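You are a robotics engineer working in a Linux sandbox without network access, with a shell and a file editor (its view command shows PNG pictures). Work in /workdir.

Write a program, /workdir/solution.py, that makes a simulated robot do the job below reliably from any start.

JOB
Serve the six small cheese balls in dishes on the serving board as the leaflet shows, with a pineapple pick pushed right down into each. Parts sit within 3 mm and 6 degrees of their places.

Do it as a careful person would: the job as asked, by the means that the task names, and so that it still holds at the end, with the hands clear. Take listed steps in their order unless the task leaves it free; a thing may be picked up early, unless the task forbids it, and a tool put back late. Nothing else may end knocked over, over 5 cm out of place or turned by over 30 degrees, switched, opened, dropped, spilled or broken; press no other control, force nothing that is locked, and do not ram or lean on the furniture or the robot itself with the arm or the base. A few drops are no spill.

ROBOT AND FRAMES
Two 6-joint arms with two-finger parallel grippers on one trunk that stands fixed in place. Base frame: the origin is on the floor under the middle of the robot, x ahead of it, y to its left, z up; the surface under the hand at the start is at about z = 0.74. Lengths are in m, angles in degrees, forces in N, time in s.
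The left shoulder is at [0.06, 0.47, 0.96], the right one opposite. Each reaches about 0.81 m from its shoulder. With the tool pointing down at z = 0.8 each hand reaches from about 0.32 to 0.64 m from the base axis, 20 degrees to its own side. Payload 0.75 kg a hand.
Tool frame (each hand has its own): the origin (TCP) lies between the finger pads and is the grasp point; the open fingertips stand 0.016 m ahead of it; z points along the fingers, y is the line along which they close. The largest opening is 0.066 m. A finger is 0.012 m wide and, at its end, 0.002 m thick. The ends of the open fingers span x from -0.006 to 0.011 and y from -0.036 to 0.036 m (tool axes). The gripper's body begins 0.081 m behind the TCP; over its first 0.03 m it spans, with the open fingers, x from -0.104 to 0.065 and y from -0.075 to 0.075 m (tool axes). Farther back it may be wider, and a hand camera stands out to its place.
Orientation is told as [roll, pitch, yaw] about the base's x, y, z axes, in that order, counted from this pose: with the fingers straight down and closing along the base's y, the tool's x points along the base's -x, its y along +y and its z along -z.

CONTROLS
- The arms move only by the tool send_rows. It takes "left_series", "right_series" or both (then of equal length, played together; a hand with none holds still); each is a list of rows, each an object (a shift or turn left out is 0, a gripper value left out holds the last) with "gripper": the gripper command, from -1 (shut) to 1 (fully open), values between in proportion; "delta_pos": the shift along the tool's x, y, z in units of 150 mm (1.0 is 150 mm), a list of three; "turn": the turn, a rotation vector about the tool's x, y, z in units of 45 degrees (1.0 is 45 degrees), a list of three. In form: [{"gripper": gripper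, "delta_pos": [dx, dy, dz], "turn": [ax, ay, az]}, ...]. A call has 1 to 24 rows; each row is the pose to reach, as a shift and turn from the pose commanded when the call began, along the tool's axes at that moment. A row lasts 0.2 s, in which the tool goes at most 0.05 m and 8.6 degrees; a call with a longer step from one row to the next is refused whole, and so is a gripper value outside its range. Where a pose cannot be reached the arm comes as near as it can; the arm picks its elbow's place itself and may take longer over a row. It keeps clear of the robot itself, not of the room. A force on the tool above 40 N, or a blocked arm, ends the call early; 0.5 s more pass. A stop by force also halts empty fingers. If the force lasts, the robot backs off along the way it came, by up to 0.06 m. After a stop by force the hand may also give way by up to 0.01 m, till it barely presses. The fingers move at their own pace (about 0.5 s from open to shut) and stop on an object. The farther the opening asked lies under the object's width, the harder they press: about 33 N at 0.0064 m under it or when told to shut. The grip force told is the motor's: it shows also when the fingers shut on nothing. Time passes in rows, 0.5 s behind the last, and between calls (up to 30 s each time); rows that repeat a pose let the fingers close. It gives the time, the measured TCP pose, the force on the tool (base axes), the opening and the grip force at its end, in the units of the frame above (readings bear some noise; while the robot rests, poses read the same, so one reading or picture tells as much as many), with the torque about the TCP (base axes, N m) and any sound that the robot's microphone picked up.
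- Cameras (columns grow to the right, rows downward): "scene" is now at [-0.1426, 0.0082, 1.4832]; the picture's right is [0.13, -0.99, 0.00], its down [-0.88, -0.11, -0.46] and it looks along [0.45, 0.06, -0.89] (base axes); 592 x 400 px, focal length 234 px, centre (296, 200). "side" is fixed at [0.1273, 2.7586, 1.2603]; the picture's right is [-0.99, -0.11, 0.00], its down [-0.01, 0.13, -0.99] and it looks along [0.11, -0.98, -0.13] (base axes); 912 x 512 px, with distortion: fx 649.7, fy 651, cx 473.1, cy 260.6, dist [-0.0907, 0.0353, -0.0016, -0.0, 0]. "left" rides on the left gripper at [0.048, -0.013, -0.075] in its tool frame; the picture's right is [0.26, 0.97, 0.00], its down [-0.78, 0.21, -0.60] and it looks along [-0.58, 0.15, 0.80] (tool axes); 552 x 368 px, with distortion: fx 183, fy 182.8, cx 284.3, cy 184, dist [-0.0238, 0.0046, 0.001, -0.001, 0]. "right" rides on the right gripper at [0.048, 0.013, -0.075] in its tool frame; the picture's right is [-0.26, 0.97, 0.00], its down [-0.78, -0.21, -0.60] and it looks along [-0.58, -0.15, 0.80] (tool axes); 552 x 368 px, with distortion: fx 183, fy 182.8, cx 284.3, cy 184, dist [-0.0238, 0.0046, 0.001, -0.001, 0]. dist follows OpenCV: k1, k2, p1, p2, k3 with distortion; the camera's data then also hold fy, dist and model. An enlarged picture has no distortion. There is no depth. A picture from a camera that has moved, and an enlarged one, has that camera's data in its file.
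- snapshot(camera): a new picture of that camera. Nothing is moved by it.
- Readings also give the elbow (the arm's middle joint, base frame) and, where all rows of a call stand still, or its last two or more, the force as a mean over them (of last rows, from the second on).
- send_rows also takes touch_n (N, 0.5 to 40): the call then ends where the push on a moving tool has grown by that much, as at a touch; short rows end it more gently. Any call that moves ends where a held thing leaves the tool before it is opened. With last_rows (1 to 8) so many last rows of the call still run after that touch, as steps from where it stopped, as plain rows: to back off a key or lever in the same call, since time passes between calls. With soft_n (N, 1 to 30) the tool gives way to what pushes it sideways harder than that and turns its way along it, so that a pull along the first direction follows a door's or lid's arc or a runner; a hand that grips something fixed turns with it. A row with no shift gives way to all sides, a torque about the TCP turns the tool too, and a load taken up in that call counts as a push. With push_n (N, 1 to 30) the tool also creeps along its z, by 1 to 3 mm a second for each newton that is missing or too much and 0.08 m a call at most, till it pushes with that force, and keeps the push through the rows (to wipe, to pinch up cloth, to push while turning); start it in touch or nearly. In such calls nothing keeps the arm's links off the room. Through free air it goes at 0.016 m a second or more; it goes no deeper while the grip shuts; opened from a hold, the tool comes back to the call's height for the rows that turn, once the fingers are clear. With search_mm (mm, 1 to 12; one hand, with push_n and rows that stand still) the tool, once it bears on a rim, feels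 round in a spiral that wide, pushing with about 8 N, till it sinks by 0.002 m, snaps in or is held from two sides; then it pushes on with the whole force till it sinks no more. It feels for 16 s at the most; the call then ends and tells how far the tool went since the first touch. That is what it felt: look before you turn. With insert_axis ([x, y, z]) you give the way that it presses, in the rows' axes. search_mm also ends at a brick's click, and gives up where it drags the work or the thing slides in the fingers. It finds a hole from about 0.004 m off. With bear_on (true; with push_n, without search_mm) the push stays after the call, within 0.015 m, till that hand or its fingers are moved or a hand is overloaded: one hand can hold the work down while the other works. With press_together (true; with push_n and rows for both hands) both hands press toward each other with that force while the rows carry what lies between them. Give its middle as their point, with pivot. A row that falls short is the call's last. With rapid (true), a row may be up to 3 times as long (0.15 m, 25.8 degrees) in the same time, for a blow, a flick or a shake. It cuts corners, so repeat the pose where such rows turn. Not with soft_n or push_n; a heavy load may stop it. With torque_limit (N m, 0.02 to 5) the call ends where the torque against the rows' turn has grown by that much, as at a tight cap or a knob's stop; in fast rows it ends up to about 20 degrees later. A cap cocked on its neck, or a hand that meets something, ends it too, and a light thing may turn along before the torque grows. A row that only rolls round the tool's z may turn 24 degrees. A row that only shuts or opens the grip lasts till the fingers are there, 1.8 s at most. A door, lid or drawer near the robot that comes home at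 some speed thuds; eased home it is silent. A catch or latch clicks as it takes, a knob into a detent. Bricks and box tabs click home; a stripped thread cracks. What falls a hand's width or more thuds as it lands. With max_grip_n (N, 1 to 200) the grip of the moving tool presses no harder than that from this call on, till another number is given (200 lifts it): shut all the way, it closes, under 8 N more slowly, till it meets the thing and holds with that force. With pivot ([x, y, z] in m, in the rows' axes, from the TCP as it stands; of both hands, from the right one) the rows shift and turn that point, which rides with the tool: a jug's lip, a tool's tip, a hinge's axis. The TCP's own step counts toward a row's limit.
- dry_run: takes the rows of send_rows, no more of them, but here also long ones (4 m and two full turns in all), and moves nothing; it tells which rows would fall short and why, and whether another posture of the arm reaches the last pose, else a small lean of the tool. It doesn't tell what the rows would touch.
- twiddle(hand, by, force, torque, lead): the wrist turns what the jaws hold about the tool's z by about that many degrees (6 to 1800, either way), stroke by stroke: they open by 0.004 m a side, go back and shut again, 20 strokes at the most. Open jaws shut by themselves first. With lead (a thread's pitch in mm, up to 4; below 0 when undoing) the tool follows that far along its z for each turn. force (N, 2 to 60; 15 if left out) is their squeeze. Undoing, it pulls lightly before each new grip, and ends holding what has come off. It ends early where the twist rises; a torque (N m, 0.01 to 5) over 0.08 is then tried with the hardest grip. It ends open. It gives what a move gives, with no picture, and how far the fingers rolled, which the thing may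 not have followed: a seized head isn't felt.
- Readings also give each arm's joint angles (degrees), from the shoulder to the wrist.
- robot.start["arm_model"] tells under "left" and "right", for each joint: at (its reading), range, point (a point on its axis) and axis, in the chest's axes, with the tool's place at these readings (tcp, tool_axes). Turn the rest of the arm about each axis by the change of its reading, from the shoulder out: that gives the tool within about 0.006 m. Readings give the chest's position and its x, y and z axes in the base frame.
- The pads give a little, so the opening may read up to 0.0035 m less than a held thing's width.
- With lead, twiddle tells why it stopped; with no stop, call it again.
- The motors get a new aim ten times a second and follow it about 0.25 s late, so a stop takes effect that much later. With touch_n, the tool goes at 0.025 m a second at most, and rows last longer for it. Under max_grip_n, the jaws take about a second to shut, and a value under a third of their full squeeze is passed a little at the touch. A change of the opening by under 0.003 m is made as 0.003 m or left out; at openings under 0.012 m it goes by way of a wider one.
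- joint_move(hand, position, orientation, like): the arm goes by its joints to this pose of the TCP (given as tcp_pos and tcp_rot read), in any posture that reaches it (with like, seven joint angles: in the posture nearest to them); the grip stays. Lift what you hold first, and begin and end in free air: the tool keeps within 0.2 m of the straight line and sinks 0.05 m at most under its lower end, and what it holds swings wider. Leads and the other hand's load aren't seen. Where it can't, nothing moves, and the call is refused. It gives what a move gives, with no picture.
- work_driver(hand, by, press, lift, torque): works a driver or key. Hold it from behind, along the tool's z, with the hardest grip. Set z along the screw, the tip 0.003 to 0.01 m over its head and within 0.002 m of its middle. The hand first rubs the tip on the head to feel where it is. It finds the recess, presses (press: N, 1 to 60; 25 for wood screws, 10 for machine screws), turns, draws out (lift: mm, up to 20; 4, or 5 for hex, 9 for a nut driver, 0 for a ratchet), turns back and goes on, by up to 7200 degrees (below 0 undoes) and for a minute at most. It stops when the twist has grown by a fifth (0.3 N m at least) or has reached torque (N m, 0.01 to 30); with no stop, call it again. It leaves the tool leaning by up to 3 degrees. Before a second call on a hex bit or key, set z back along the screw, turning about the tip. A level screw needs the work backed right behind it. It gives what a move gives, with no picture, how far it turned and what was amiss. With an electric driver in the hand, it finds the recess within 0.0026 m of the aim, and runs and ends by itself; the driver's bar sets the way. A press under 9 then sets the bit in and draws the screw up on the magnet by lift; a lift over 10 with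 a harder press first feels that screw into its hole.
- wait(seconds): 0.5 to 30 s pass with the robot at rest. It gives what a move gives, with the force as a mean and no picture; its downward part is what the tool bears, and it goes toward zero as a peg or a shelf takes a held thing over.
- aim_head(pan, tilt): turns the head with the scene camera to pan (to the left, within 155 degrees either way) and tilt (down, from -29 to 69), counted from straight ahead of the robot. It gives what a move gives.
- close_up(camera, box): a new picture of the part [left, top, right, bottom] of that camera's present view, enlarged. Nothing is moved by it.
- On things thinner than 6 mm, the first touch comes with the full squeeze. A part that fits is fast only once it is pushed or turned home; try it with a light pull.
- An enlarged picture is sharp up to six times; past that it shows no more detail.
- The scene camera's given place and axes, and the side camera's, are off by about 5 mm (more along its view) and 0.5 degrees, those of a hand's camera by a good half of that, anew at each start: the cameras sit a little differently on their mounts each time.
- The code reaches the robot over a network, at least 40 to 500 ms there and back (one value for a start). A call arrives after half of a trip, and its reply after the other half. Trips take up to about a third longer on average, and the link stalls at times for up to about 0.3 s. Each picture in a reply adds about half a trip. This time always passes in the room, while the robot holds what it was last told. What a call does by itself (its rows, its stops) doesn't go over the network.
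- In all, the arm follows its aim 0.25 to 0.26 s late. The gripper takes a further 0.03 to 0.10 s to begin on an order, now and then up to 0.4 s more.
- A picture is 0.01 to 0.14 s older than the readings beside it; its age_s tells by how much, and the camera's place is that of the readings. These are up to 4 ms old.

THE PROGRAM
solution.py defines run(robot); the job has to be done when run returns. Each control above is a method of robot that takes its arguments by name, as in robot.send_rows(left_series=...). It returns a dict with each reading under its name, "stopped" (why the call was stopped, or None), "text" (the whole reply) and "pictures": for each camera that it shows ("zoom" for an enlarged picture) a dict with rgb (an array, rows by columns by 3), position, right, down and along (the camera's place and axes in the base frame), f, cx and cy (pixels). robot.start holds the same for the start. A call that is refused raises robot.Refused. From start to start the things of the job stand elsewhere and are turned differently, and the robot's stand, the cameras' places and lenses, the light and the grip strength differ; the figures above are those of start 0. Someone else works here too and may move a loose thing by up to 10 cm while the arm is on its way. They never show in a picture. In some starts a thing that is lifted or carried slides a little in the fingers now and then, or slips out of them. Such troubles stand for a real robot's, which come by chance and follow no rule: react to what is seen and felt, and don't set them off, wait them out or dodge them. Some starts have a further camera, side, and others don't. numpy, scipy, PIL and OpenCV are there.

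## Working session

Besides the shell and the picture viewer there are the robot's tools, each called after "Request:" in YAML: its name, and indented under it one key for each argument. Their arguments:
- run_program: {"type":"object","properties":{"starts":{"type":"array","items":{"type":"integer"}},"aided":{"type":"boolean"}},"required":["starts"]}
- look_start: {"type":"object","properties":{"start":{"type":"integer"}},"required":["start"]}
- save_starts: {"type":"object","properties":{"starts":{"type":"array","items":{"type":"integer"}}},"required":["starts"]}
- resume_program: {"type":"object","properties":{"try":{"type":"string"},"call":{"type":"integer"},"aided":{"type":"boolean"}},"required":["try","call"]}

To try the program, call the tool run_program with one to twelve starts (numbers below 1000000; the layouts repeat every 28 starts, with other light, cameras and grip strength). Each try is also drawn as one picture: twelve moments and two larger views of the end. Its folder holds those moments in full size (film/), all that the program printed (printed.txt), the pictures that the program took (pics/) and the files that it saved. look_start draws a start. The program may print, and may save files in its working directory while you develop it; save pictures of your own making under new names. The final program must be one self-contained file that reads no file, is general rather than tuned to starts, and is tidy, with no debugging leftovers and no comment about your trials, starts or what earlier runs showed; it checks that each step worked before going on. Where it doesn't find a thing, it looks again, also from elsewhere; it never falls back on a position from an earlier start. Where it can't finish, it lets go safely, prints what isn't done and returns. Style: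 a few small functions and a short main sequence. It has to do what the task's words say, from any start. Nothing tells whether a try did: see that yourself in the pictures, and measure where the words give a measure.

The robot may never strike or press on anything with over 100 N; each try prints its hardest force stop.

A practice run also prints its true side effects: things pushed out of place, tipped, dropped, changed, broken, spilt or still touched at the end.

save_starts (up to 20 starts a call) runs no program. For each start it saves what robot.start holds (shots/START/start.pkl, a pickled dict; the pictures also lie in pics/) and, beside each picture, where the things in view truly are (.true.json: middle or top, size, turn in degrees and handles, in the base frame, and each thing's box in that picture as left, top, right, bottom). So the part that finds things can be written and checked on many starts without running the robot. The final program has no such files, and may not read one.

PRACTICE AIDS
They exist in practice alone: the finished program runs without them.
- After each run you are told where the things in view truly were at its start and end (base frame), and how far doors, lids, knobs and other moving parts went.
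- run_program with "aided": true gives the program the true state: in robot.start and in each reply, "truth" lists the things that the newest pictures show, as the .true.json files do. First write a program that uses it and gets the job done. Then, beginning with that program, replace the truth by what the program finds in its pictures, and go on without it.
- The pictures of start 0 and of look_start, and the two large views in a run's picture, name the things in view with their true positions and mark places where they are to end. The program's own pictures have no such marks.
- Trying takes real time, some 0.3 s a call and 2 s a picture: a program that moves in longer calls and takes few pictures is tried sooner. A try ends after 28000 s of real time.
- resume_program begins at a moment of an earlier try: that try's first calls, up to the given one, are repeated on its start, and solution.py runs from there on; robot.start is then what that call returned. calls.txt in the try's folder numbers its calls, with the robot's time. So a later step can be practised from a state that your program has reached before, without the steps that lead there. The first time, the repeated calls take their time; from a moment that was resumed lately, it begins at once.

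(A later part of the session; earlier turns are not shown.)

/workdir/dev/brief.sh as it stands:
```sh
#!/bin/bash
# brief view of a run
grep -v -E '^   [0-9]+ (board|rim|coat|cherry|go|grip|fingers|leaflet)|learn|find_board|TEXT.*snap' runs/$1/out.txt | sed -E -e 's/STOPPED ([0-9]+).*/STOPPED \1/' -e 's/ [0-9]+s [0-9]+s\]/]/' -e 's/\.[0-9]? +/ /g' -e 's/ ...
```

Request:
run_program:
  starts: [300,356,316,25]
  aided: true

```text
start 300: the program ran to its end; ended at 524 s after 261 calls; force stops 0; side effects: none; picture: runs/031_start300/film.png
truly, at the start (base frame, m): serving board middle [0.486, 0.053, 0.749], turned 133.0 degrees; tasting dish middle [0.366, 0.434, 0.749], turned 146.0 degrees; pecan cheese ball middle [0.367, -0.214, 0.762], turned -92.0 degrees; tasting dish middle [0.375, 0.338, 0.749], turned 171.0 degrees; chive cheese ball middle [0.439, -0.217, 0.762], turned -92.0 degrees; tasting dish middle [0.58, 0.393, 0.749], turned 163.0 degrees; paprika cheese ball middle [0.364, -0.282, 0.762], turned -92.0 degrees; tasting dish middle [0.5, 0.295, 0.749], turned -90.0 degrees; paprika cheese ball middle [0.361, -0.35, 0.762], turned -92.0 degrees; tasting dish middle [0.779, 0.367, 0.749], turned 112.0 degrees; pecan cheese ball middle [0.433, -0.353, 0.762], turned -92.0 degrees; tasting dish middle [0.598, 0.306, 0.749], turned 78.0 degrees; chive cheese ball middle [0.436, -0.285, 0.762], turned -92.0 degrees; pineapple pick middle [0.605, -0.219, 0.775], turned -109.0 degrees; pineapple pick middle [0.591, -0.262, 0.775], turned -109.0 degrees; pineapple pick middle [0.576, -0.304, 0.775], turned -109.0 degrees
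truly, at the end (base frame, m): serving board middle [0.486, 0.053, 0.749], turned 133.0 degrees; tasting dish middle [0.481, 0.114, 0.76], turned 50.0 degrees; pecan cheese ball middle [0.367, -0.214, 0.762], turned -92.0 degrees; tasting dish middle [0.478, 0.006, 0.76], turned -166.0 degrees; chive cheese ball middle [0.439, -0.217, 0.762], turned -92.0 degrees; tasting dish middle [0.531, -0.051, 0.76], turned 117.0 degrees; paprika cheese ball middle [0.364, -0.282, 0.762], turned -92.0 degrees; tasting dish middle [0.534, 0.058, 0.76], turned -126.0 degrees; paprika cheese ball middle [0.361, -0.35, 0.762], turned -92.0 degrees; tasting dish middle [0.425, 0.062, 0.76], turned 104.0 degrees; pecan cheese ball middle [0.433, -0.353, 0.762], turned -92.0 degrees; tasting dish middle [0.588, 0.001, 0.76], turned 31.0 degrees; chive cheese ball middle [0.436, -0.285, 0.762], turned -92.0 degrees; pineapple pick middle [0.605, -0.219, 0.775], turned -109.0 degrees; pineapple pick middle [0.591, -0.262, 0.775], turned -109.0 degrees; pineapple pick middle [0.576, -0.304, 0.775], turned -109.0 degrees

start 356: the program ran to its end; ended at 523 s after 245 calls; force stops 0; side effects: none; picture: runs/031_start356/film.png
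truly, at the start (base frame, m): serving board middle [0.486, 0.053, 0.749], turned 133.0 degrees; tasting dish middle [0.366, 0.434, 0.749], turned 146.0 degrees; pecan cheese ball middle [0.367, -0.215, 0.762], turned -92.0 degrees; tasting dish middle [0.375, 0.338, 0.749], turned 171.0 degrees; chive cheese ball middle [0.439, -0.218, 0.762], turned -92.0 degrees; tasting dish middle [0.58, 0.393, 0.749], turned 163.0 degrees; paprika cheese ball middle [0.364, -0.282, 0.762], turned -92.0 degrees; tasting dish middle [0.501, 0.295, 0.749], turned -90.0 degrees; paprika cheese ball middle [0.361, -0.35, 0.762], turned -92.0 degrees; tasting dish middle [0.779, 0.367, 0.749], turned 112.0 degrees; pecan cheese ball middle [0.433, -0.353, 0.762], turned -92.0 degrees; tasting dish middle [0.598, 0.306, 0.749], turned 78.0 degrees; chive cheese ball middle [0.436, -0.285, 0.762], turned -92.0 degrees; pineapple pick middle [0.605, -0.219, 0.775], turned -109.0 degrees; pineapple pick middle [0.591, -0.262, 0.775], turned -109.0 degrees; pineapple pick middle [0.576, -0.304, 0.775], turned -109.0 degrees
truly, at the end (base frame, m): serving board middle [0.486, 0.053, 0.749], turned 133.0 degrees; tasting dish middle [0.479, 0.115, 0.76], turned 160.0 degrees; pecan cheese ball middle [0.367, -0.215, 0.762], turned -92.0 degrees; tasting dish middle [0.477, 0.006, 0.76], turned -165.0 degrees; chive cheese ball middle [0.439, -0.218, 0.762], turned -92.0 degrees; tasting dish middle [0.533, -0.052, 0.76], turned 116.0 degrees; paprika cheese ball middle [0.364, -0.282, 0.762], turned -92.0 degrees; tasting dish middle [0.532, 0.058, 0.76], turned -106.0 degrees; paprika cheese ball middle [0.361, -0.35, 0.762], turned -92.0 degrees; tasting dish middle [0.425,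 0.062, 0.76], turned 105.0 degrees; pecan cheese ball middle [0.433, -0.353, 0.762], turned -92.0 degrees; tasting dish middle [0.587, 0.001, 0.76], turned 30.0 degrees; chive cheese ball middle [0.436, -0.285, 0.762], turned -92.0 degrees; pineapple pick middle [0.605, -0.219, 0.775], turned -109.0 degrees; pineapple pick middle [0.591, -0.262, 0.775], turned -109.0 degrees; pineapple pick middle [0.576, -0.304, 0.775], turned -109.0 degrees

start 316: the program ran to its end; ended at 398 s after 217 calls; force stops 0; side effects: none; picture: runs/031_start316/film.png
truly, at the start (base frame, m): serving board middle [0.502, 0.052, 0.749], turned -34.0 degrees; tasting dish middle [0.421, 0.411, 0.749], turned 61.0 degrees; pecan cheese ball middle [0.453, -0.199, 0.762], turned -116.0 degrees; tasting dish middle [0.41, 0.289, 0.749], turned 132.0 degrees; chive cheese ball middle [0.517, -0.231, 0.762], turned -116.0 degrees; tasting dish middle [0.529, 0.419, 0.749], turned -157.0 degrees; paprika cheese ball middle [0.422, -0.26, 0.762], turned -116.0 degrees; tasting dish middle [0.515, 0.304, 0.749], turned -92.0 degrees; paprika cheese ball middle [0.392, -0.321, 0.762], turned -116.0 degrees; tasting dish middle [0.746, 0.291, 0.749], turned -159.0 degrees; pecan cheese ball middle [0.457, -0.353, 0.762], turned -116.0 degrees; tasting dish middle [0.628, 0.322, 0.749], turned 58.0 degrees; chive cheese ball middle [0.487, -0.292, 0.762], turned -116.0 degrees; pineapple pick middle [0.651, -0.156, 0.775], turned -101.0 degrees; pineapple pick middle [0.643, -0.2, 0.775], turned -101.0 degrees; pineapple pick middle [0.634, -0.245, 0.775], turned -101.0 degrees
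truly, at the end (base frame, m): serving board middle [0.502, 0.052, 0.749], turned -34.0 degrees; tasting dish middle [0.433, 0.145, 0.76], turned 66.0 degrees; pecan cheese ball middle [0.453, -0.199, 0.762], turned -116.0 degrees; tasting dish middle [0.498, 0.102, 0.76], turned 77.0 degrees; chive cheese ball middle [0.517, -0.231, 0.762], turned -116.0 degrees; tasting dish middle [0.391, 0.083, 0.76], turned 139.0 degrees; paprika cheese ball middle [0.422, -0.26, 0.762], turned -116.0 degrees; tasting dish middle [0.562, 0.058, 0.76], turned -137.0 degrees; paprika cheese ball middle [0.392, -0.321, 0.762], turned -116.0 degrees; tasting dish middle [0.455, 0.039, 0.76], turned 136.0 degrees; pecan cheese ball middle [0.457, -0.353, 0.762], turned -116.0 degrees; tasting dish middle [0.52, -0.005, 0.76], turned 13.0 degrees; chive cheese ball middle [0.487, -0.292, 0.762], turned -116.0 degrees; pineapple pick middle [0.651, -0.156, 0.775], turned -101.0 degrees; pineapple pick middle [0.643, -0.2, 0.775], turned -101.0 degrees; pineapple pick middle [0.634, -0.245, 0.775], turned -101.0 degrees

start 25: the program ran to its end; ended at 569 s after 227 calls; force stops 0; side effects: none; picture: runs/031_start25/film.png
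truly, at the start (base frame, m): serving board middle [0.349, 0.011, 0.749], turned -97.0 degrees; tasting dish middle [0.277, 0.378, 0.749], turned -58.0 degrees; pecan cheese ball middle [0.326, -0.256, 0.762], turned -105.0 degrees; tasting dish middle [0.217, 0.235, 0.749], turned 141.0 degrees; chive cheese ball middle [0.395, -0.275, 0.762], turned -105.0 degrees; tasting dish middle [0.395, 0.399, 0.749], turned -48.0 degrees; paprika cheese ball middle [0.308, -0.322, 0.762], turned -105.0 degrees; tasting dish middle [0.316, 0.237, 0.749], turned 99.0 degrees; paprika cheese ball middle [0.29, -0.388, 0.762], turned -105.0 degrees; tasting dish middle [0.502, 0.333, 0.749], turned 23.0 degrees; pecan cheese ball middle [0.36, -0.406, 0.762], turned -105.0 degrees; tasting dish middle [0.49, 0.236, 0.749], turned -106.0 degrees; chive cheese ball middle [0.378, -0.341, 0.762], turned -105.0 degrees; pineapple pick middle [0.607, -0.158, 0.775], turned -113.0 degrees; pineapple pick middle [0.589, -0.199, 0.775], turned -113.0 degrees; pineapple pick middle [0.572, -0.241, 0.775], turned -113.0 degrees
truly, at the end (base frame, m): serving board middle [0.349, 0.011, 0.749], turned -97.0 degrees; tasting dish middle [0.306, -0.031, 0.76], turned -102.0 degrees; pecan cheese ball middle [0.326, -0.256, 0.762], turned -105.0 degrees; tasting dish middle [0.382, -0.042, 0.76], turned -37.0 degrees; chive cheese ball middle [0.395, -0.275, 0.762], turned -105.0 degrees; tasting dish middle [0.39, 0.035, 0.76], turned -33.0 degrees; paprika cheese ball middle [0.308, -0.322, 0.762], turned -105.0 degrees; tasting dish middle [0.4, 0.113, 0.76], turned 17.0 degrees; paprika cheese ball middle [0.29, -0.388, 0.762], turned -105.0 degrees; tasting dish middle [0.315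, 0.046, 0.76], turned -33.0 degrees; pecan cheese ball middle [0.36, -0.406, 0.762], turned -105.0 degrees; tasting dish middle [0.325, 0.122, 0.76], turned -123.0 degrees; chive cheese ball middle [0.378, -0.341, 0.762], turned -105.0 degrees; pineapple pick middle [0.607, -0.158, 0.775], turned -113.0 degrees; pineapple pick middle [0.589, -0.199, 0.775], turned -113.0 degrees; pineapple pick middle [0.572, -0.241, 0.775], turned -113.0 degrees
```

```bash
cd /workdir; cp dev/main_v8.py solution.py; for s in 300 356 316 25; do echo == $s; bash dev/brief.sh 031_start$s | cut -c1-170; done
```

```text
== 300
* [64] survey dish(494,289,758,99) dish(590,300,758,98) dish(573,386,758,98) dish(360,428,758,98) dish(369,332,758,98) dish(769,360,758,98)
[64] left dish [590 300 758 ] lean 40 seat 0 goal 0 [85] m 0.16
[85] left dish [573 386 758 ] lean 20 seat 5 goal 1[105] right dish [418 56 769 ] lean 25 seat 1 goal 1 [135] m 0.35
[135] left dish [494 289 758 ] lean 20 seat 2 goal 2 [160] m 0.30
[160] left dish [369 332 758 ] lean 20 seat 3 goal 3 [183] m 0.01
[183] left dish [360 428 758 ] lean 25 seat 4 goal 4
*    STOPPED 192
* Trouble: stopped in row 6 (left hand): the held thing left the tool; the commanded pose is now the measured one
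* [202] survey dish(362,431,758,98) dish(769,360,758,98)
[202] left dish [362 431 758 ] lean 25 seat 4 goal 4 [222] m 0.16
* [222] NO MOVE
[237] left dish [592 303 757 ] lean 25 seat 5 goal 5 [257] m 0.05
* All six are served.
* END calls 261 sim 523 real 530
== 356
* [64] survey dish(591,295,758,99) dish(495,285,758,98) dish(769,355,758,98) dish(572,380,758,98) dish(369,327,758,97) dish(360,421,758,92)
[64] left dish [591 295 758 ] lean 40 seat 0 goal 0 [84] m 0.03
[84] left dish [572 381 758 ] lean 20 seat 5 goal 1[104] right dish [421 54 769 ] lean 25 seat 1 goal 1 [132] m 0.14
[132] left dish [495 285 758 ] lean 20 seat 2 goal 2 [157] m 0.12
[157] left dish [369 327 758 ] lean 20 seat 3 goal 3 [177] m 0.04
[177] left dish [360 421 758 ] lean 20 seat 4 goal 4 [199] m 0.03
* [199] NO MOVE
[219] left dish [595 299 756.2] lean 15 seat 5 goal 5 [241] m 0.06
* All six are served.
* END calls 245 sim 523 real 520
== 316
* [55] survey dish(509,316,758,99) dish(404,300,758,99) dish(622,333,758,99) dish(739,303,758,99) dish(416,423,758,98) dish(524,431,758,98)
[55] left dish [622 333 758 ] lean 30 seat 4 goal 4 [74] m 0.03
[74] left dish [509 316 758 ] lean 25 seat 5 goal 5 [95] m 0.17
[95] left dish [524 431 758 ] lean 20 seat 0 goal 0 [117] m 0.30
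[117] left dish [404 300 758 ] lean 20 seat 3 goal 3 [139] m 0.04
[139] left dish [416 423 758 ] lean 20 seat 1 goal 1 [161] m 0.34
[161] left dish [739 303 758 ] lean 40 seat 2 goal 2 [191] m 2.74
[191] left dish [447 48 769 ] lean 20 seat 2 goal 2
*    195 tipped q0.99 [448 49 773.2] tilt 16 az -77
 [213] m 0.04
* All six are served.
* END calls 217 sim 397 real 436
== 25
*    52 tipped q0.52 [210 230 766.5] tilt 3 az 102
*    52 tipped q0.49 [696 513 755.7] tilt 102 az -119
*    53 tipped q0.37 [ 254 -375 753.6] tilt 119 az 165
*    53 tipped q0.40 [ 453 -274 762.2] tilt 64 az -3
* [53] survey dish(312,234,758,99) dish(495,330,758,98) dish(389,395,758,98) dish(273,373,758,98) dish(484,235,758,98)
[53] left dish [484 235 758 ] lean 20 seat 0 goal 0 [72] m 0.27
[72] left dish [495 330 758 ] lean 15 seat 2 goal 2 [92] m 0.09
[92] left dish [312 234 758 ] lean 20 seat 1 goal 1 [119] m 0.28
[119] left dish [389 395 758 ] lean 20 seat 3 goal 3 [143] m 0.11
[143] left dish [273 373 758 ] lean 15 seat 4 goal 4
* Trouble: the fingers missed the dish
*    161 tipped q0.53 [209 230 766.5] tilt 3 az 111
*    161 tipped q0.48 [702 514 750.5] tilt 146 az -70
*    162 tipped q0.38 [ 254 -375 753.6] tilt 119 az 165
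*    162 tipped q0.36 [ 452 -262 762.3] tilt 64 az -7
* [162] survey dish(256,315,758,99)
[162] left dish [257 315 758 ] lean 0 seat 4 goal 4 [184] m 0.07
*    191 tipped q0.54 [207 229 766.8] tilt 12 az 174
*    192 tipped q0.30 [ 233 -402 753.2] tilt 121 az -175
*    192 tipped q0.38 [ 450 -273 765.2] tilt 41 az 6
* [194] survey dish(214,237,758,98)
[194] left dish [214 237 758 ] lean -20 seat 5 goal 5 [222] m 0.14
* All six are served.
* END calls 227 sim 568 real 628
```

```bash
cd /workdir && cp dev/main.py dev/main_v10.py && cp dev/main.py solution.py && python3 -m py_compile solution.py && wc -l solution.py && ls runs | tail -20
```

```text
1388 solution.py
028_start284
028_start287
028_start288
028_start290
028_start291
028_start292
028_start294
028_start296
028_start297
028_start300
029_start281
029_start300
030_start300
030_start316
030_start328
030_start356
031_start25
031_start300
031_start316
031_start356
```

```bash
cd /workdir && sed -n 1,420p solution.py
```

```text
"""Serves six cheese balls in dishes on the board and pushes a pineapple pick into each.

Everything is found by fitting known outlines to the edges in a picture. The head camera tells roughly where
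things are; the hand cameras, calibrated on the board, measure each part, its seat and the result from close by.
Lengths are in metres and angles in radians; a hand's place is the point between the ends of its fingers.
"""
import copy
from collections import Counter, namedtuple
from contextlib import suppress

import cv2
import numpy as np
from scipy.optimize import least_squares
from scipy.spatial.transform import Rotation
from scipy.stats import qmc

X, Y, Z = LEVEL = np.eye(3)
DEGREE = np.pi / 180
FALLEN = 18 * DEGREE  # the tilt from which a part no longer stands
norm = np.linalg.norm


class Trouble(Exception):
    """A step did not work; it is tried again after a fresh look."""


# ---------------------------------------------------------------- geometry

def turn(vector):
    return Rotation.from_rotvec(vector).as_matrix()


def turn_of(matrix):
    return Rotation.from_matrix(matrix).as_rotvec()


def euler(order, *angles):
    return Rotation.from_euler(order, np.stack(np.broadcast_arrays(*angles), -1)).as_matrix()


def heading(axes):
    return np.arctan2(axes[1, 0], axes[0, 0])


def tilt(axes):
    return np.arccos(np.clip(axes[2, 2], -1, 1))


def tipping(up, most=np.pi):
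    """The shortest turn that takes the vertical toward this direction, by at most that angle."""
    hinge = np.cross(Z, up)
    sine = norm(hinge, axis=-1, keepdims=True)
    return turn(hinge / (sine + 1e-12) * np.minimum(np.arctan2(sine, up[..., 2:]), most))


def twist(axes, others):
    """The smallest turn about the vertical that makes these axes square with the others."""
    return (heading(others) - heading(axes) + np.pi / 4) % (np.pi / 2) - np.pi / 4


def fall(axes, least=FALLEN):
    """The turn by which these axes have tipped over; none if it is less than that."""
    return tipping(axes[:, 2]) if tilt(axes) > least else LEVEL


def lattice(*values):
    return np.stack(np.meshgrid(*values, indexing="ij"), -1).reshape(-1, len(values)).astype(float)


def ring(radius, centre):
    angle = np.linspace(0, 2 * np.pi, 72, endpoint=False)
    return centre + radius * np.c_[np.cos(angle), np.sin(angle), 0 * angle]


def sphere(radius, count=900):
    height, angle = np.linspace(-1, 1, count), 2.39996 * np.arange(count)
    wide = np.sqrt(1 - height**2)
    return radius * np.c_[wide * np.cos(angle), wide * np.sin(angle), height]


# ---------------------------------------------------------------- the things

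# A convex cloud of points; the colour direction in which its inside exceeds its surround; the height from which
# its outline counts; whether it is food, which stands out by its hue and hides the food behind it.
Piece = namedtuple("Piece", "cloud tint above food", defaults=[(0, 0, 0), -1.0, False])
Fit = namedtuple("Fit", "place axes quality", defaults=[1.0])

TABLE, BOARD_TOP = 0.740, 0.758
SEATS = lattice([-0.078, 0, 0.078], [-0.038, 0.038], [0])
RECESS = Piece(ring(0.0213, 0))
EDGE = -0.0009 * Z  # the board's edges are rounded
SLAB = Piece(np.r_[lattice(np.linspace(-0.125, 0.125, 26), [-0.08, 0.08], [0]),
                   lattice([-0.125, 0.125], np.linspace(-0.08, 0.08, 17), [0])] + EDGE)
HANDLE = Piece(np.r_[lattice([0.125], [-0.0175, 0.0175], [0]), ring(0.0175, 0.1675 * X)] + EDGE)
LEAFLET = Piece(lattice([0], [-0.21, 0.21], [0, 0.305]) @ turn(20 * DEGREE * Y).T, (0, 0, 1))
RIM = Piece(np.r_[ring(0.0278, 0), ring(0.0278, -0.0012 * Z)], (0, 0, 1))
BOWL = Piece(np.r_[RIM.cloud, ring(0.019, -0.0168 * Z), ring(0.0178, -0.018 * Z)], RIM.tint)
FLOOR, NESTED = Piece(ring(0.0135, -0.01 * Z)), 0.012 * Z  # inside a dish; how much higher one sits in another
COAT, HOLE = Piece(sphere(0.0185), above=-0.01, food=True), Piece(ring(0.0043, 0.0175 * Z), (0, 0, 1))
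CHERRY_UP = 0.0167
CHERRY = Piece(sphere(0.0088) * [1, 1, 0.94] + CHERRY_UP * Z, (0.3, -1, 0), food=True)
CUBE = Piece((lattice([-0.0079, 0.0079], [-0.0079, 0.0079], [-0.0063, 0.0063])[:, None]
              + sphere(0.0011, 40)).reshape(-1, 3), (0.3, 1, -1), food=True)

# loose, seated: the height of a part's middle (of a dish: its rim; of a pick: its cube) where it is kept and where it
# belongs. foot, top: its extent below and above that. bite: how far the fingers reach past it. entry: a height over
# the seat at which the part is still free. travel: the fingertips' height on the way.
Kind = namedtuple("Kind", "layer shape width opening release squeeze bite loose seated foot top entry travel")
DISH = Kind(0, [RIM], width=0.055, opening=0.066, release=0.066, squeeze=8, bite=0.009,
            loose=0.758, seated=0.769, foot=0.018, top=0.0, entry=0.012, travel=0.805)
BALL = Kind(1, [COAT, HOLE], width=0.037, opening=0.048, release=0.041, squeeze=4, bite=0.003,
            loose=0.761, seated=0.774, foot=0.015, top=0.018, entry=0.008, travel=0.825)
PICK = Kind(2, [CHERRY, CUBE], width=0.018, opening=0.034, release=0.034, squeeze=15, bite=0.003,
            loose=0.768, seated=0.7985, foot=0.023, top=0.038, entry=0.022, travel=0.875)
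RIM_UP, CUBE_UP = DISH.seated - BOARD_TOP, 0.0242  # over the board; over the middle of the ball
SPIKED = PICK._replace(shape=[CHERRY, CUBE, Piece(COAT.cloud - CUBE_UP * Z, above=-0.034, food=True)], seated=0.7992)
HELD_PICK = [CHERRY._replace(tint=(1, -0.75, 0)), CUBE]  # in the hand's shade, an edge of the cube is not the cherry's
LAYERS = [DISH, BALL, PICK]
STEPS = [("dish", DISH, range(6)), ("pecan ball", BALL, (0, 3)), ("chive ball", BALL, (2, 5)),
         ("paprika ball", BALL, (1, 4)), ("pick", PICK, range(6))]
Part = namedtuple("Part", "name kind place axes quality", defaults=[1.0])


def board_shape(dished=(), dishes=SEATS):
    """The board with its empty recesses and with the rims of the dishes on the other seats."""
    seats = [Piece(RIM.cloud + dishes[k] + RIM_UP * Z, RIM.tint) if k in dished else Piece(RECESS.cloud + seat)
             for k, seat in enumerate(SEATS)]
    return [SLAB, HANDLE] + seats


def about_face(fit):
    return fit._replace(axes=fit.axes * [-1, -1, 1])


def body(kind, place, axes=LEVEL):
    """Points round all of a part."""
    base = ring(kind.width / 4, -0.7 * kind.foot * Z)
    return place + np.vstack([piece.cloud for piece in kind.shape] + [base]) @ axes.T


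def home_of(kind, stack):
    """Where a part belongs on a measured stack: between the middles of the recess and the dish."""
    base = stack[0].place[2] - BOARD_TOP if kind is DISH else stack[1].place[2] - DISH.seated
    return np.r_[np.mean([fit.place[:2] for fit in stack[:2]], axis=0), base + kind.seated]


def fingers(width, length):
    ends = np.array([[-0.00485, 0, 0], [0.00485, 0, 0], [0.00485, 0.0026, 0], [-0.00485, 0.0026, 0]])
    slopes = np.array([[-0.343, 0.09, -1], [0.157, 0.09, -1], [0.225, 0.358, -1], [-0.343, 0.358, -1]])
    cloud = np.r_[ends, ends + length * slopes] + width / 2 * Y
    return [Piece(cloud * [1, side, 1], (-1, 0, 0), -0.026) for side in (1, -1)]


# ---------------------------------------------------------------- seeing

SCATTER = 2 * qmc.Halton(8, scramble=False).random(12000) - 1
FAINT = 0.02


class View:
    """An undistorted picture with its camera, and a mask of where nothing stands in the way."""

    def __init__(self, picture):
        self.rgb = picture["rgb"].astype(np.float32)
        self.eye = np.array(picture["position"])
        self.axes = np.array([picture[key] for key in ("right", "down", "along")]).T
        self.f, self.centre = picture["f"], np.array([picture["cx"], picture["cy"]]) - 0.5
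        self.clear = np.zeros(self.rgb.shape[:2], np.float32)
        self.clear[3:-3, 3:-3] = 1
        self.slopes = {}

    def depth(self, points):
        return (points - self.eye) @ self.axes[:, 2]

    def pixels(self, points):
        local = (points - self.eye) @ self.axes
        return self.centre + self.f * local[..., :2] / np.maximum(local[..., 2:], 0.001)

    def at_height(self, point, height):
        """The point at that height which shows where this one does."""
        return self.eye + (point - self.eye) * (height - self.eye[2]) / (point[2] - self.eye[2])

    def box(self, points):
        """The part of the picture, in its own proportions, that holds these points."""
        pixels, size = self.pixels(points), np.array(self.rgb.shape[1::-1])
        half = size / 2 * np.clip((np.ptp(pixels, axis=0) / size).max(), 0.2, 1)
        middle = np.clip((pixels.min(0) + pixels.max(0)) / 2, half, size - half)
        return np.r_[middle - half, middle + half].tolist()

    def hull(self, points):
        points = points[self.depth(points) > 0.005]
        if len(points) < 3:
            return points
        return points[cv2.convexHull(self.pixels(points).astype(np.float32), returnPoints=False)[:, 0]]

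    def without(self, clouds, margin=0.002, solid=True):
        """The same view with these bodies, or just their outlines, masked out."""
        view = copy.copy(self)
        view.clear = self.clear.copy()
        for corners in map(self.hull, clouds):
            if len(corners) > 2:
                polygon = self.pixels(corners).astype(np.int32)
                if solid:
                    cv2.fillConvexPoly(view.clear, polygon, 0)
                cv2.polylines(view.clear, [polygon], True, 0, int(2 * margin * self.f / self.depth(corners).max()) + 1)
        return view

    def suited_to(self, piece):
        """For food, the same view with much of light and shade taken out."""
        view = copy.copy(self)
        if piece.food:
            view.rgb = (self.rgb + 15) * (120 / (self.rgb.mean(2, keepdims=True) + 15))**0.6
            view.slopes = self.slopes.setdefault("unshaded", {})
        return view

    def trace(self, shape, place, axes, count):
        """About count points along the shape's outlines, with their tangents and tints."""
        loops = [(self.hull(place + piece.cloud @ axes.T), piece) for piece in shape]
        loops = [(np.r_[loop, loop[:1]], piece) for loop, piece in loops if len(loop) > 2]
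        runs = [np.r_[0, norm(np.diff(loop, axis=0), axis=1).cumsum()] for loop, _ in loops]
        if not runs:
            raise Trouble("the camera looks elsewhere")
        spacing, rows = sum(run[-1] for run in runs) / count, []
        ranges = [norm(place + axes @ piece.cloud.mean(0) - self.eye) for _, piece in loops]
        for (loop, piece), run, far in zip(loops, runs, ranges):
            marks = np.linspace(0, run[-1], 2 * max(int(run[-1] / spacing), 8) + 1)
            points = np.array([np.interp(marks, run, values) for values in loop.T]).T
            middles, tangents = points[1::2], 0.05 * np.diff(points[::2], axis=0)
            row = np.c_[middles, tangents, np.tile(piece.tint, (len(middles), 1))]
            shown = (middles - place) @ axes[:, 2] > piece.above
            for (other, cover), near in zip(loops, ranges):
                if piece.food and cover.food and near < far:
                    front = self.pixels(other).astype(np.float32)
                    shown &= [cv2.pointPolygonTest(front, pixel, False) < 0 for pixel in self.pixels(middles).tolist()]
            rows.append(row[shown])
        return np.split(np.vstack(rows), 3, axis=1)

    def normals(self, points, tangents):
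        pixels = self.pixels(points)
        ahead = self.pixels(points + tangents) - pixels
        return pixels, ahead[..., ::-1] * [1, -1] / (norm(ahead, axis=-1, keepdims=True) + 1e-9)

    def contrast(self, pixels, normals, tints, blur):
        """The squared colour slope across an outline (none if it runs against the tint) and along it."""
        if blur not in self.slopes:
            soft = cv2.GaussianBlur(self.rgb, (0, 0), blur)
            scale = blur / 8 / (cv2.GaussianBlur(self.rgb.mean(2), (0, 0), 3 * blur + 3) + 15)[..., None]
            self.slopes[blur] = [cv2.Sobel(soft, cv2.CV_32F, *order) * scale for order in ((1, 0), (0, 1))]
        right, down = (sample(slope, pixels) for slope in self.slopes[blur])
        nx, ny = np.split(normals.astype(np.float32), 2, axis=-1)
        across, along = right * nx + down * ny, right * ny - down * nx
        return (across**2).sum(-1) * ((across * tints).sum(-1) <= 0), (along**2).sum(-1)

    def support(self, points, tangents, tints, blur):
        """How well the picture's edges follow an outline: about 1 if fully, about 0 by chance."""
        pixels, normals = self.normals(points, tangents)
        across, along = self.contrast(pixels, normals, tints, blur)
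        seen = sample(self.clear, pixels)
        votes = seen * (across - along) / (across + along + FAINT**2)
        return votes.sum(-1) / (0.8 * seen.sum(-1) + 0.2 * seen.shape[-1])


def sample(image, pixels):
    at = pixels.astype(np.float32).reshape(-1, pixels.shape[-2], 2)
    return cv2.remap(image, at, None, cv2.INTER_LINEAR).reshape(pixels.shape[:-1] + image.shape[2:])


def leeway(*shifts, turns=()):
    """The ways in which a pose may be off, each as far as it can: rows of a shift and a rotation vector."""
    return np.array([np.r_[shift, 0, 0, 0] for shift in shifts] + [np.r_[0, 0, 0, vector] for vector in turns])


def swings(lever, vectors):
    """The leeway of turning about a point from which the lever leads to the pose."""
    return np.array([np.r_[np.cross(vector, lever), vector] for vector in vectors])


def sway(view, points, middle, spread):
    """How far each way of the spread moves the points in the picture."""
    moved = points + 1e-3 * (spread[:, None, :3] + np.cross(spread[:, None, 3:], points - middle))
    return 1e3 * (view.pixels(moved) - view.pixels(points))


def search(view, shape, guess, spread, grain, count):
    """Moves scattered round the guess, about a grain apart, with their scores: the best first."""
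    points, tangents, tints = view.trace(shape, guess.place, guess.axes, count)
    scale = view.f / max(norm(guess.place - view.eye), view.depth(guess.place))
    extents = np.median(norm(sway(view, points, guess.place, spread), axis=-1), axis=1) / (grain * scale)
    tries = int(np.prod(np.maximum(2 * extents, 1))) + 30
    moves = np.r_[np.zeros((1, 6)), SCATTER[:tries, np.argsort(np.argsort(-extents))] @ spread]
    places, turns = guess.place + moves[:, :3], turn(moves[:, 3:])
    back = turns.transpose(0, 2, 1)
    scores = view.support((points - guess.place) @ back + places[:, None], tangents @ back, tints,
                          max(round(1.2 * grain * scale) / 2, 1.0))
    order = np.argsort(-scores)
    return moves[order], scores[order], max(1.5 * grain * scale, 3)


def refine(view, shape, guess, spread, move, reach):
    """Draws the moved outline onto the nearest edges, in ever narrower windows."""
    weights = np.linalg.lstsq(spread.T, move, rcond=None)[0]
    for window in np.geomspace(reach, 1.5, 6):
        place = guess.place + move[:3]
        points, tangents, tints = view.trace(shape, place, turn(move[3:]) @ guess.axes, 100 + 30 * len(shape))
        pixels, normals = view.normals(points, tangents)
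        offsets = np.linspace(-2 * window, 2 * window, 25)
        across, along = view.contrast(pixels[:, None] + offsets[:, None] * normals[:, None], normals[:, None],
                                      tints[:, None], 1.0)
        edge = np.maximum(across - along, 0)
        peak = (edge * np.exp(-(offsets / window)**2)).argmax(1)
        near = edge * np.exp(-0.5 * (offsets - offsets[peak, None])**2)
        misses = near @ offsets / (near.sum(1) + 1e-12)
        trust = sample(view.clear, pixels) * near.max(1) / (near.max(1) + FAINT**2)
        slopes = (sway(view, points, place, spread) * normals).sum(-1)
        change = np.zeros(len(spread))
        for _ in range(4):
            weighted = slopes * trust / (1 + (2.5 * (misses - change @ slopes) / window)**2)**2
            change = np.linalg.solve(weighted @ slopes.T + 16 * np.eye(len(spread)), weighted @ misses - 16 * weights)
        weights = weights + change
        move = weights @ spread
    place, axes = guess.place + move[:3], turn(move[3:]) @ guess.axes
    return Fit(place, axes, view.support(*view.trace(shape, place, axes, 200), 1.0))


def locate(view, shape, guess, spread, grain=0.0007, keep=4):
    view = view.suited_to(shape[0])
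    moves, _, reach = search(view, shape, guess, spread, grain, 80)
    return max((refine(view, shape, guess, spread, move, reach) for move in moves[:keep]), key=lambda fit: fit.quality)


def locate_turned(view, shape, guess, shifts, turns, gain=0.03):
    """Takes a turn against the guess for real only if it fits better by that gain."""
    plain = locate(view, shape, guess, leeway(*shifts))
    turned = locate(view, shape, plain, leeway(*np.multiply(shifts, 0.7), turns=turns), 0.001)
    return turned if turned.quality > plain.quality + gain else plain


def lying_pick(view, cherry, depth, sag):
    """The likeliest pose of a fallen pick whose cherry shows at that place, give or take a depth and a slope."""
    fits = []
    for axes in euler("ZY", np.arange(0, 360, 30) * DEGREE, np.pi / 2):
        lever, ray = -CHERRY_UP * axes[:, 2], (cherry - view.eye) / norm(cherry - view.eye)
        spread = np.r_[leeway(0.003 * X, 0.003 * Y, depth * ray),
                       swings(lever, [20 * DEGREE * Z, sag * axes[:, 1], sag * axes[:, 2]])]
        fits.append(locate(view, PICK.shape, Fit(cherry + lever, axes), spread, 0.0012, 1))
    return max(fits, key=lambda fit: fit.quality)


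def tipped_dish(view, middle, likely=Z):
    """The pose of a dish that shows about there, turned any way; in doubt, the one that opens the likely way."""
    ray, fits = (middle - view.eye) / norm(middle - view.eye), []
    for axes in tipping(sphere(1, 40) + 1e-6):
        lever = DISH.foot / 2 * axes[:, 2]
        spread = np.r_[leeway(0.02 * X, 0.02 * Y, 0.012 * ray), swings(lever, 20 * DEGREE * axes.T[:2])]
        fits.append(locate(view, [RIM, BOWL], Fit(middle + lever, axes), spread, 0.002, 2))

    def merit(fit):
        floor = view.support(*view.trace([FLOOR], fit.place, fit.axes, 40), 1.0) * (fit.axes[:, 2] @ ray < -0.7)
        return fit.quality + 0.15 * floor - 0.05 * norm(fit.axes[:, 2] - likely)
    return max(fits, key=merit)


def ball_axes(view, centre, before=LEVEL):
    """How a ball lies, by its grey hole; if that does not show though the top does, it faces away."""
    toward = (view.eye - centre) / norm(view.eye - centre)
    ups = np.array([up for up in sphere(1, 4000) if up @ toward > 0.35])
    disc = np.r_[HOLE.cloud[::3] * [0.7, 0.7, 1], HOLE.cloud[::6] * [0.3, 0.3, 1]]
    logs = np.log(sample(view.rgb, view.pixels(centre + disc @ tipping(ups).transpose(0, 2, 1))) + 20)
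    grey = np.sort(logs[..., 2] - logs[..., :2].max(-1))[:, :len(disc) // 2].mean(1)
    grey += 0.12 * (ups @ before[:, 2] > np.cos(FALLEN)) - np.median(grey)
    shown = grey.max() > 0.36
    if not sample(view.clear, view.pixels(centre + disc)).all() or not shown and tilt(before) > FALLEN:
        return before
    return fall(tipping(ups[grey.argmax()] if shown else -toward, 80 * DEGREE))


def table_cells(view, spacing, height):
    """A lattice of the places on the table that show in a view."""
    cells = lattice(np.arange(0.16, 0.9, spacing), np.arange(-0.594, 0.6, spacing), [height])
    return cells[(sample(view.clear, view.pixels(cells)) > 0) & (view.depth(cells) > 0.05)]


def spot(view, piece, height, least):
    """All places on the table where the piece shows at that height, the clearest first."""
    view, fits = view.suited_to(piece), []
    spread, grain = leeway(0.021 * X, 0.021 * Y), 0.0015 if piece is CHERRY else 0.002
    for place in table_cells(view, 0.036, height):
        moves, scores, reach = search(view, [piece], Fit(place, LEVEL), spread, grain, 24)
        if scores[0] > 0.7 * least:
            fits.append(refine(view, [piece], Fit(place, LEVEL), spread, moves[0], reach))
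    return distinct([fit for fit in fits if fit.quality > least], 0.9 * np.ptp(piece.cloud[:, 0]))


def pale_spots(view):
    """The places on the table that are much paler than what lies round them, the clearest first."""
    cells = table_cells(view, 0.008, BOARD_TOP)
    pallor = view.clear * np.log((view.rgb[..., 2] + 5)**2 / (view.rgb[..., 0] + 5))
    inside, outside = (sample(pallor, view.pixels(cells[:, None] + ring(r, 0) @ view.axes.T)) for r in (0.009, 0.037))
    gains = inside.mean(1) - np.maximum(np.quantile(outside, 0.85, axis=1), np.median(inside))
    return distinct([Fit(cell, LEVEL, gain) for cell, gain in zip(cells, gains) if gain > 0.4], 0.04)


def distinct(fits, apart):
    kept = []
    for fit in sorted(fits, key=lambda fit: -fit.quality):
        if all(norm(fit.place - other.place) > apart for other in kept):
            kept.append(fit)
    return kept


def colours(view, centre, radius):
    """The logarithms of the colours that a round body shows."""
    disc = np.vstack([ring(share * radius, 0) for share in (0.25, 0.45, 0.65)]) @ view.axes.T
    return np.log(sample(view.rgb, view.pixels(centre + disc)) + 5)


def name_of(view, kind, fit):
    """What the colours at a pose say it is; None if it is no part of that kind."""
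    logs = colours(view, fit.place + (-DISH.foot / 2, 0, CHERRY_UP)[kind.layer] * fit.axes[:, 2], kind.width / 2)
    red, green, blue = np.median(logs, axis=0)
```

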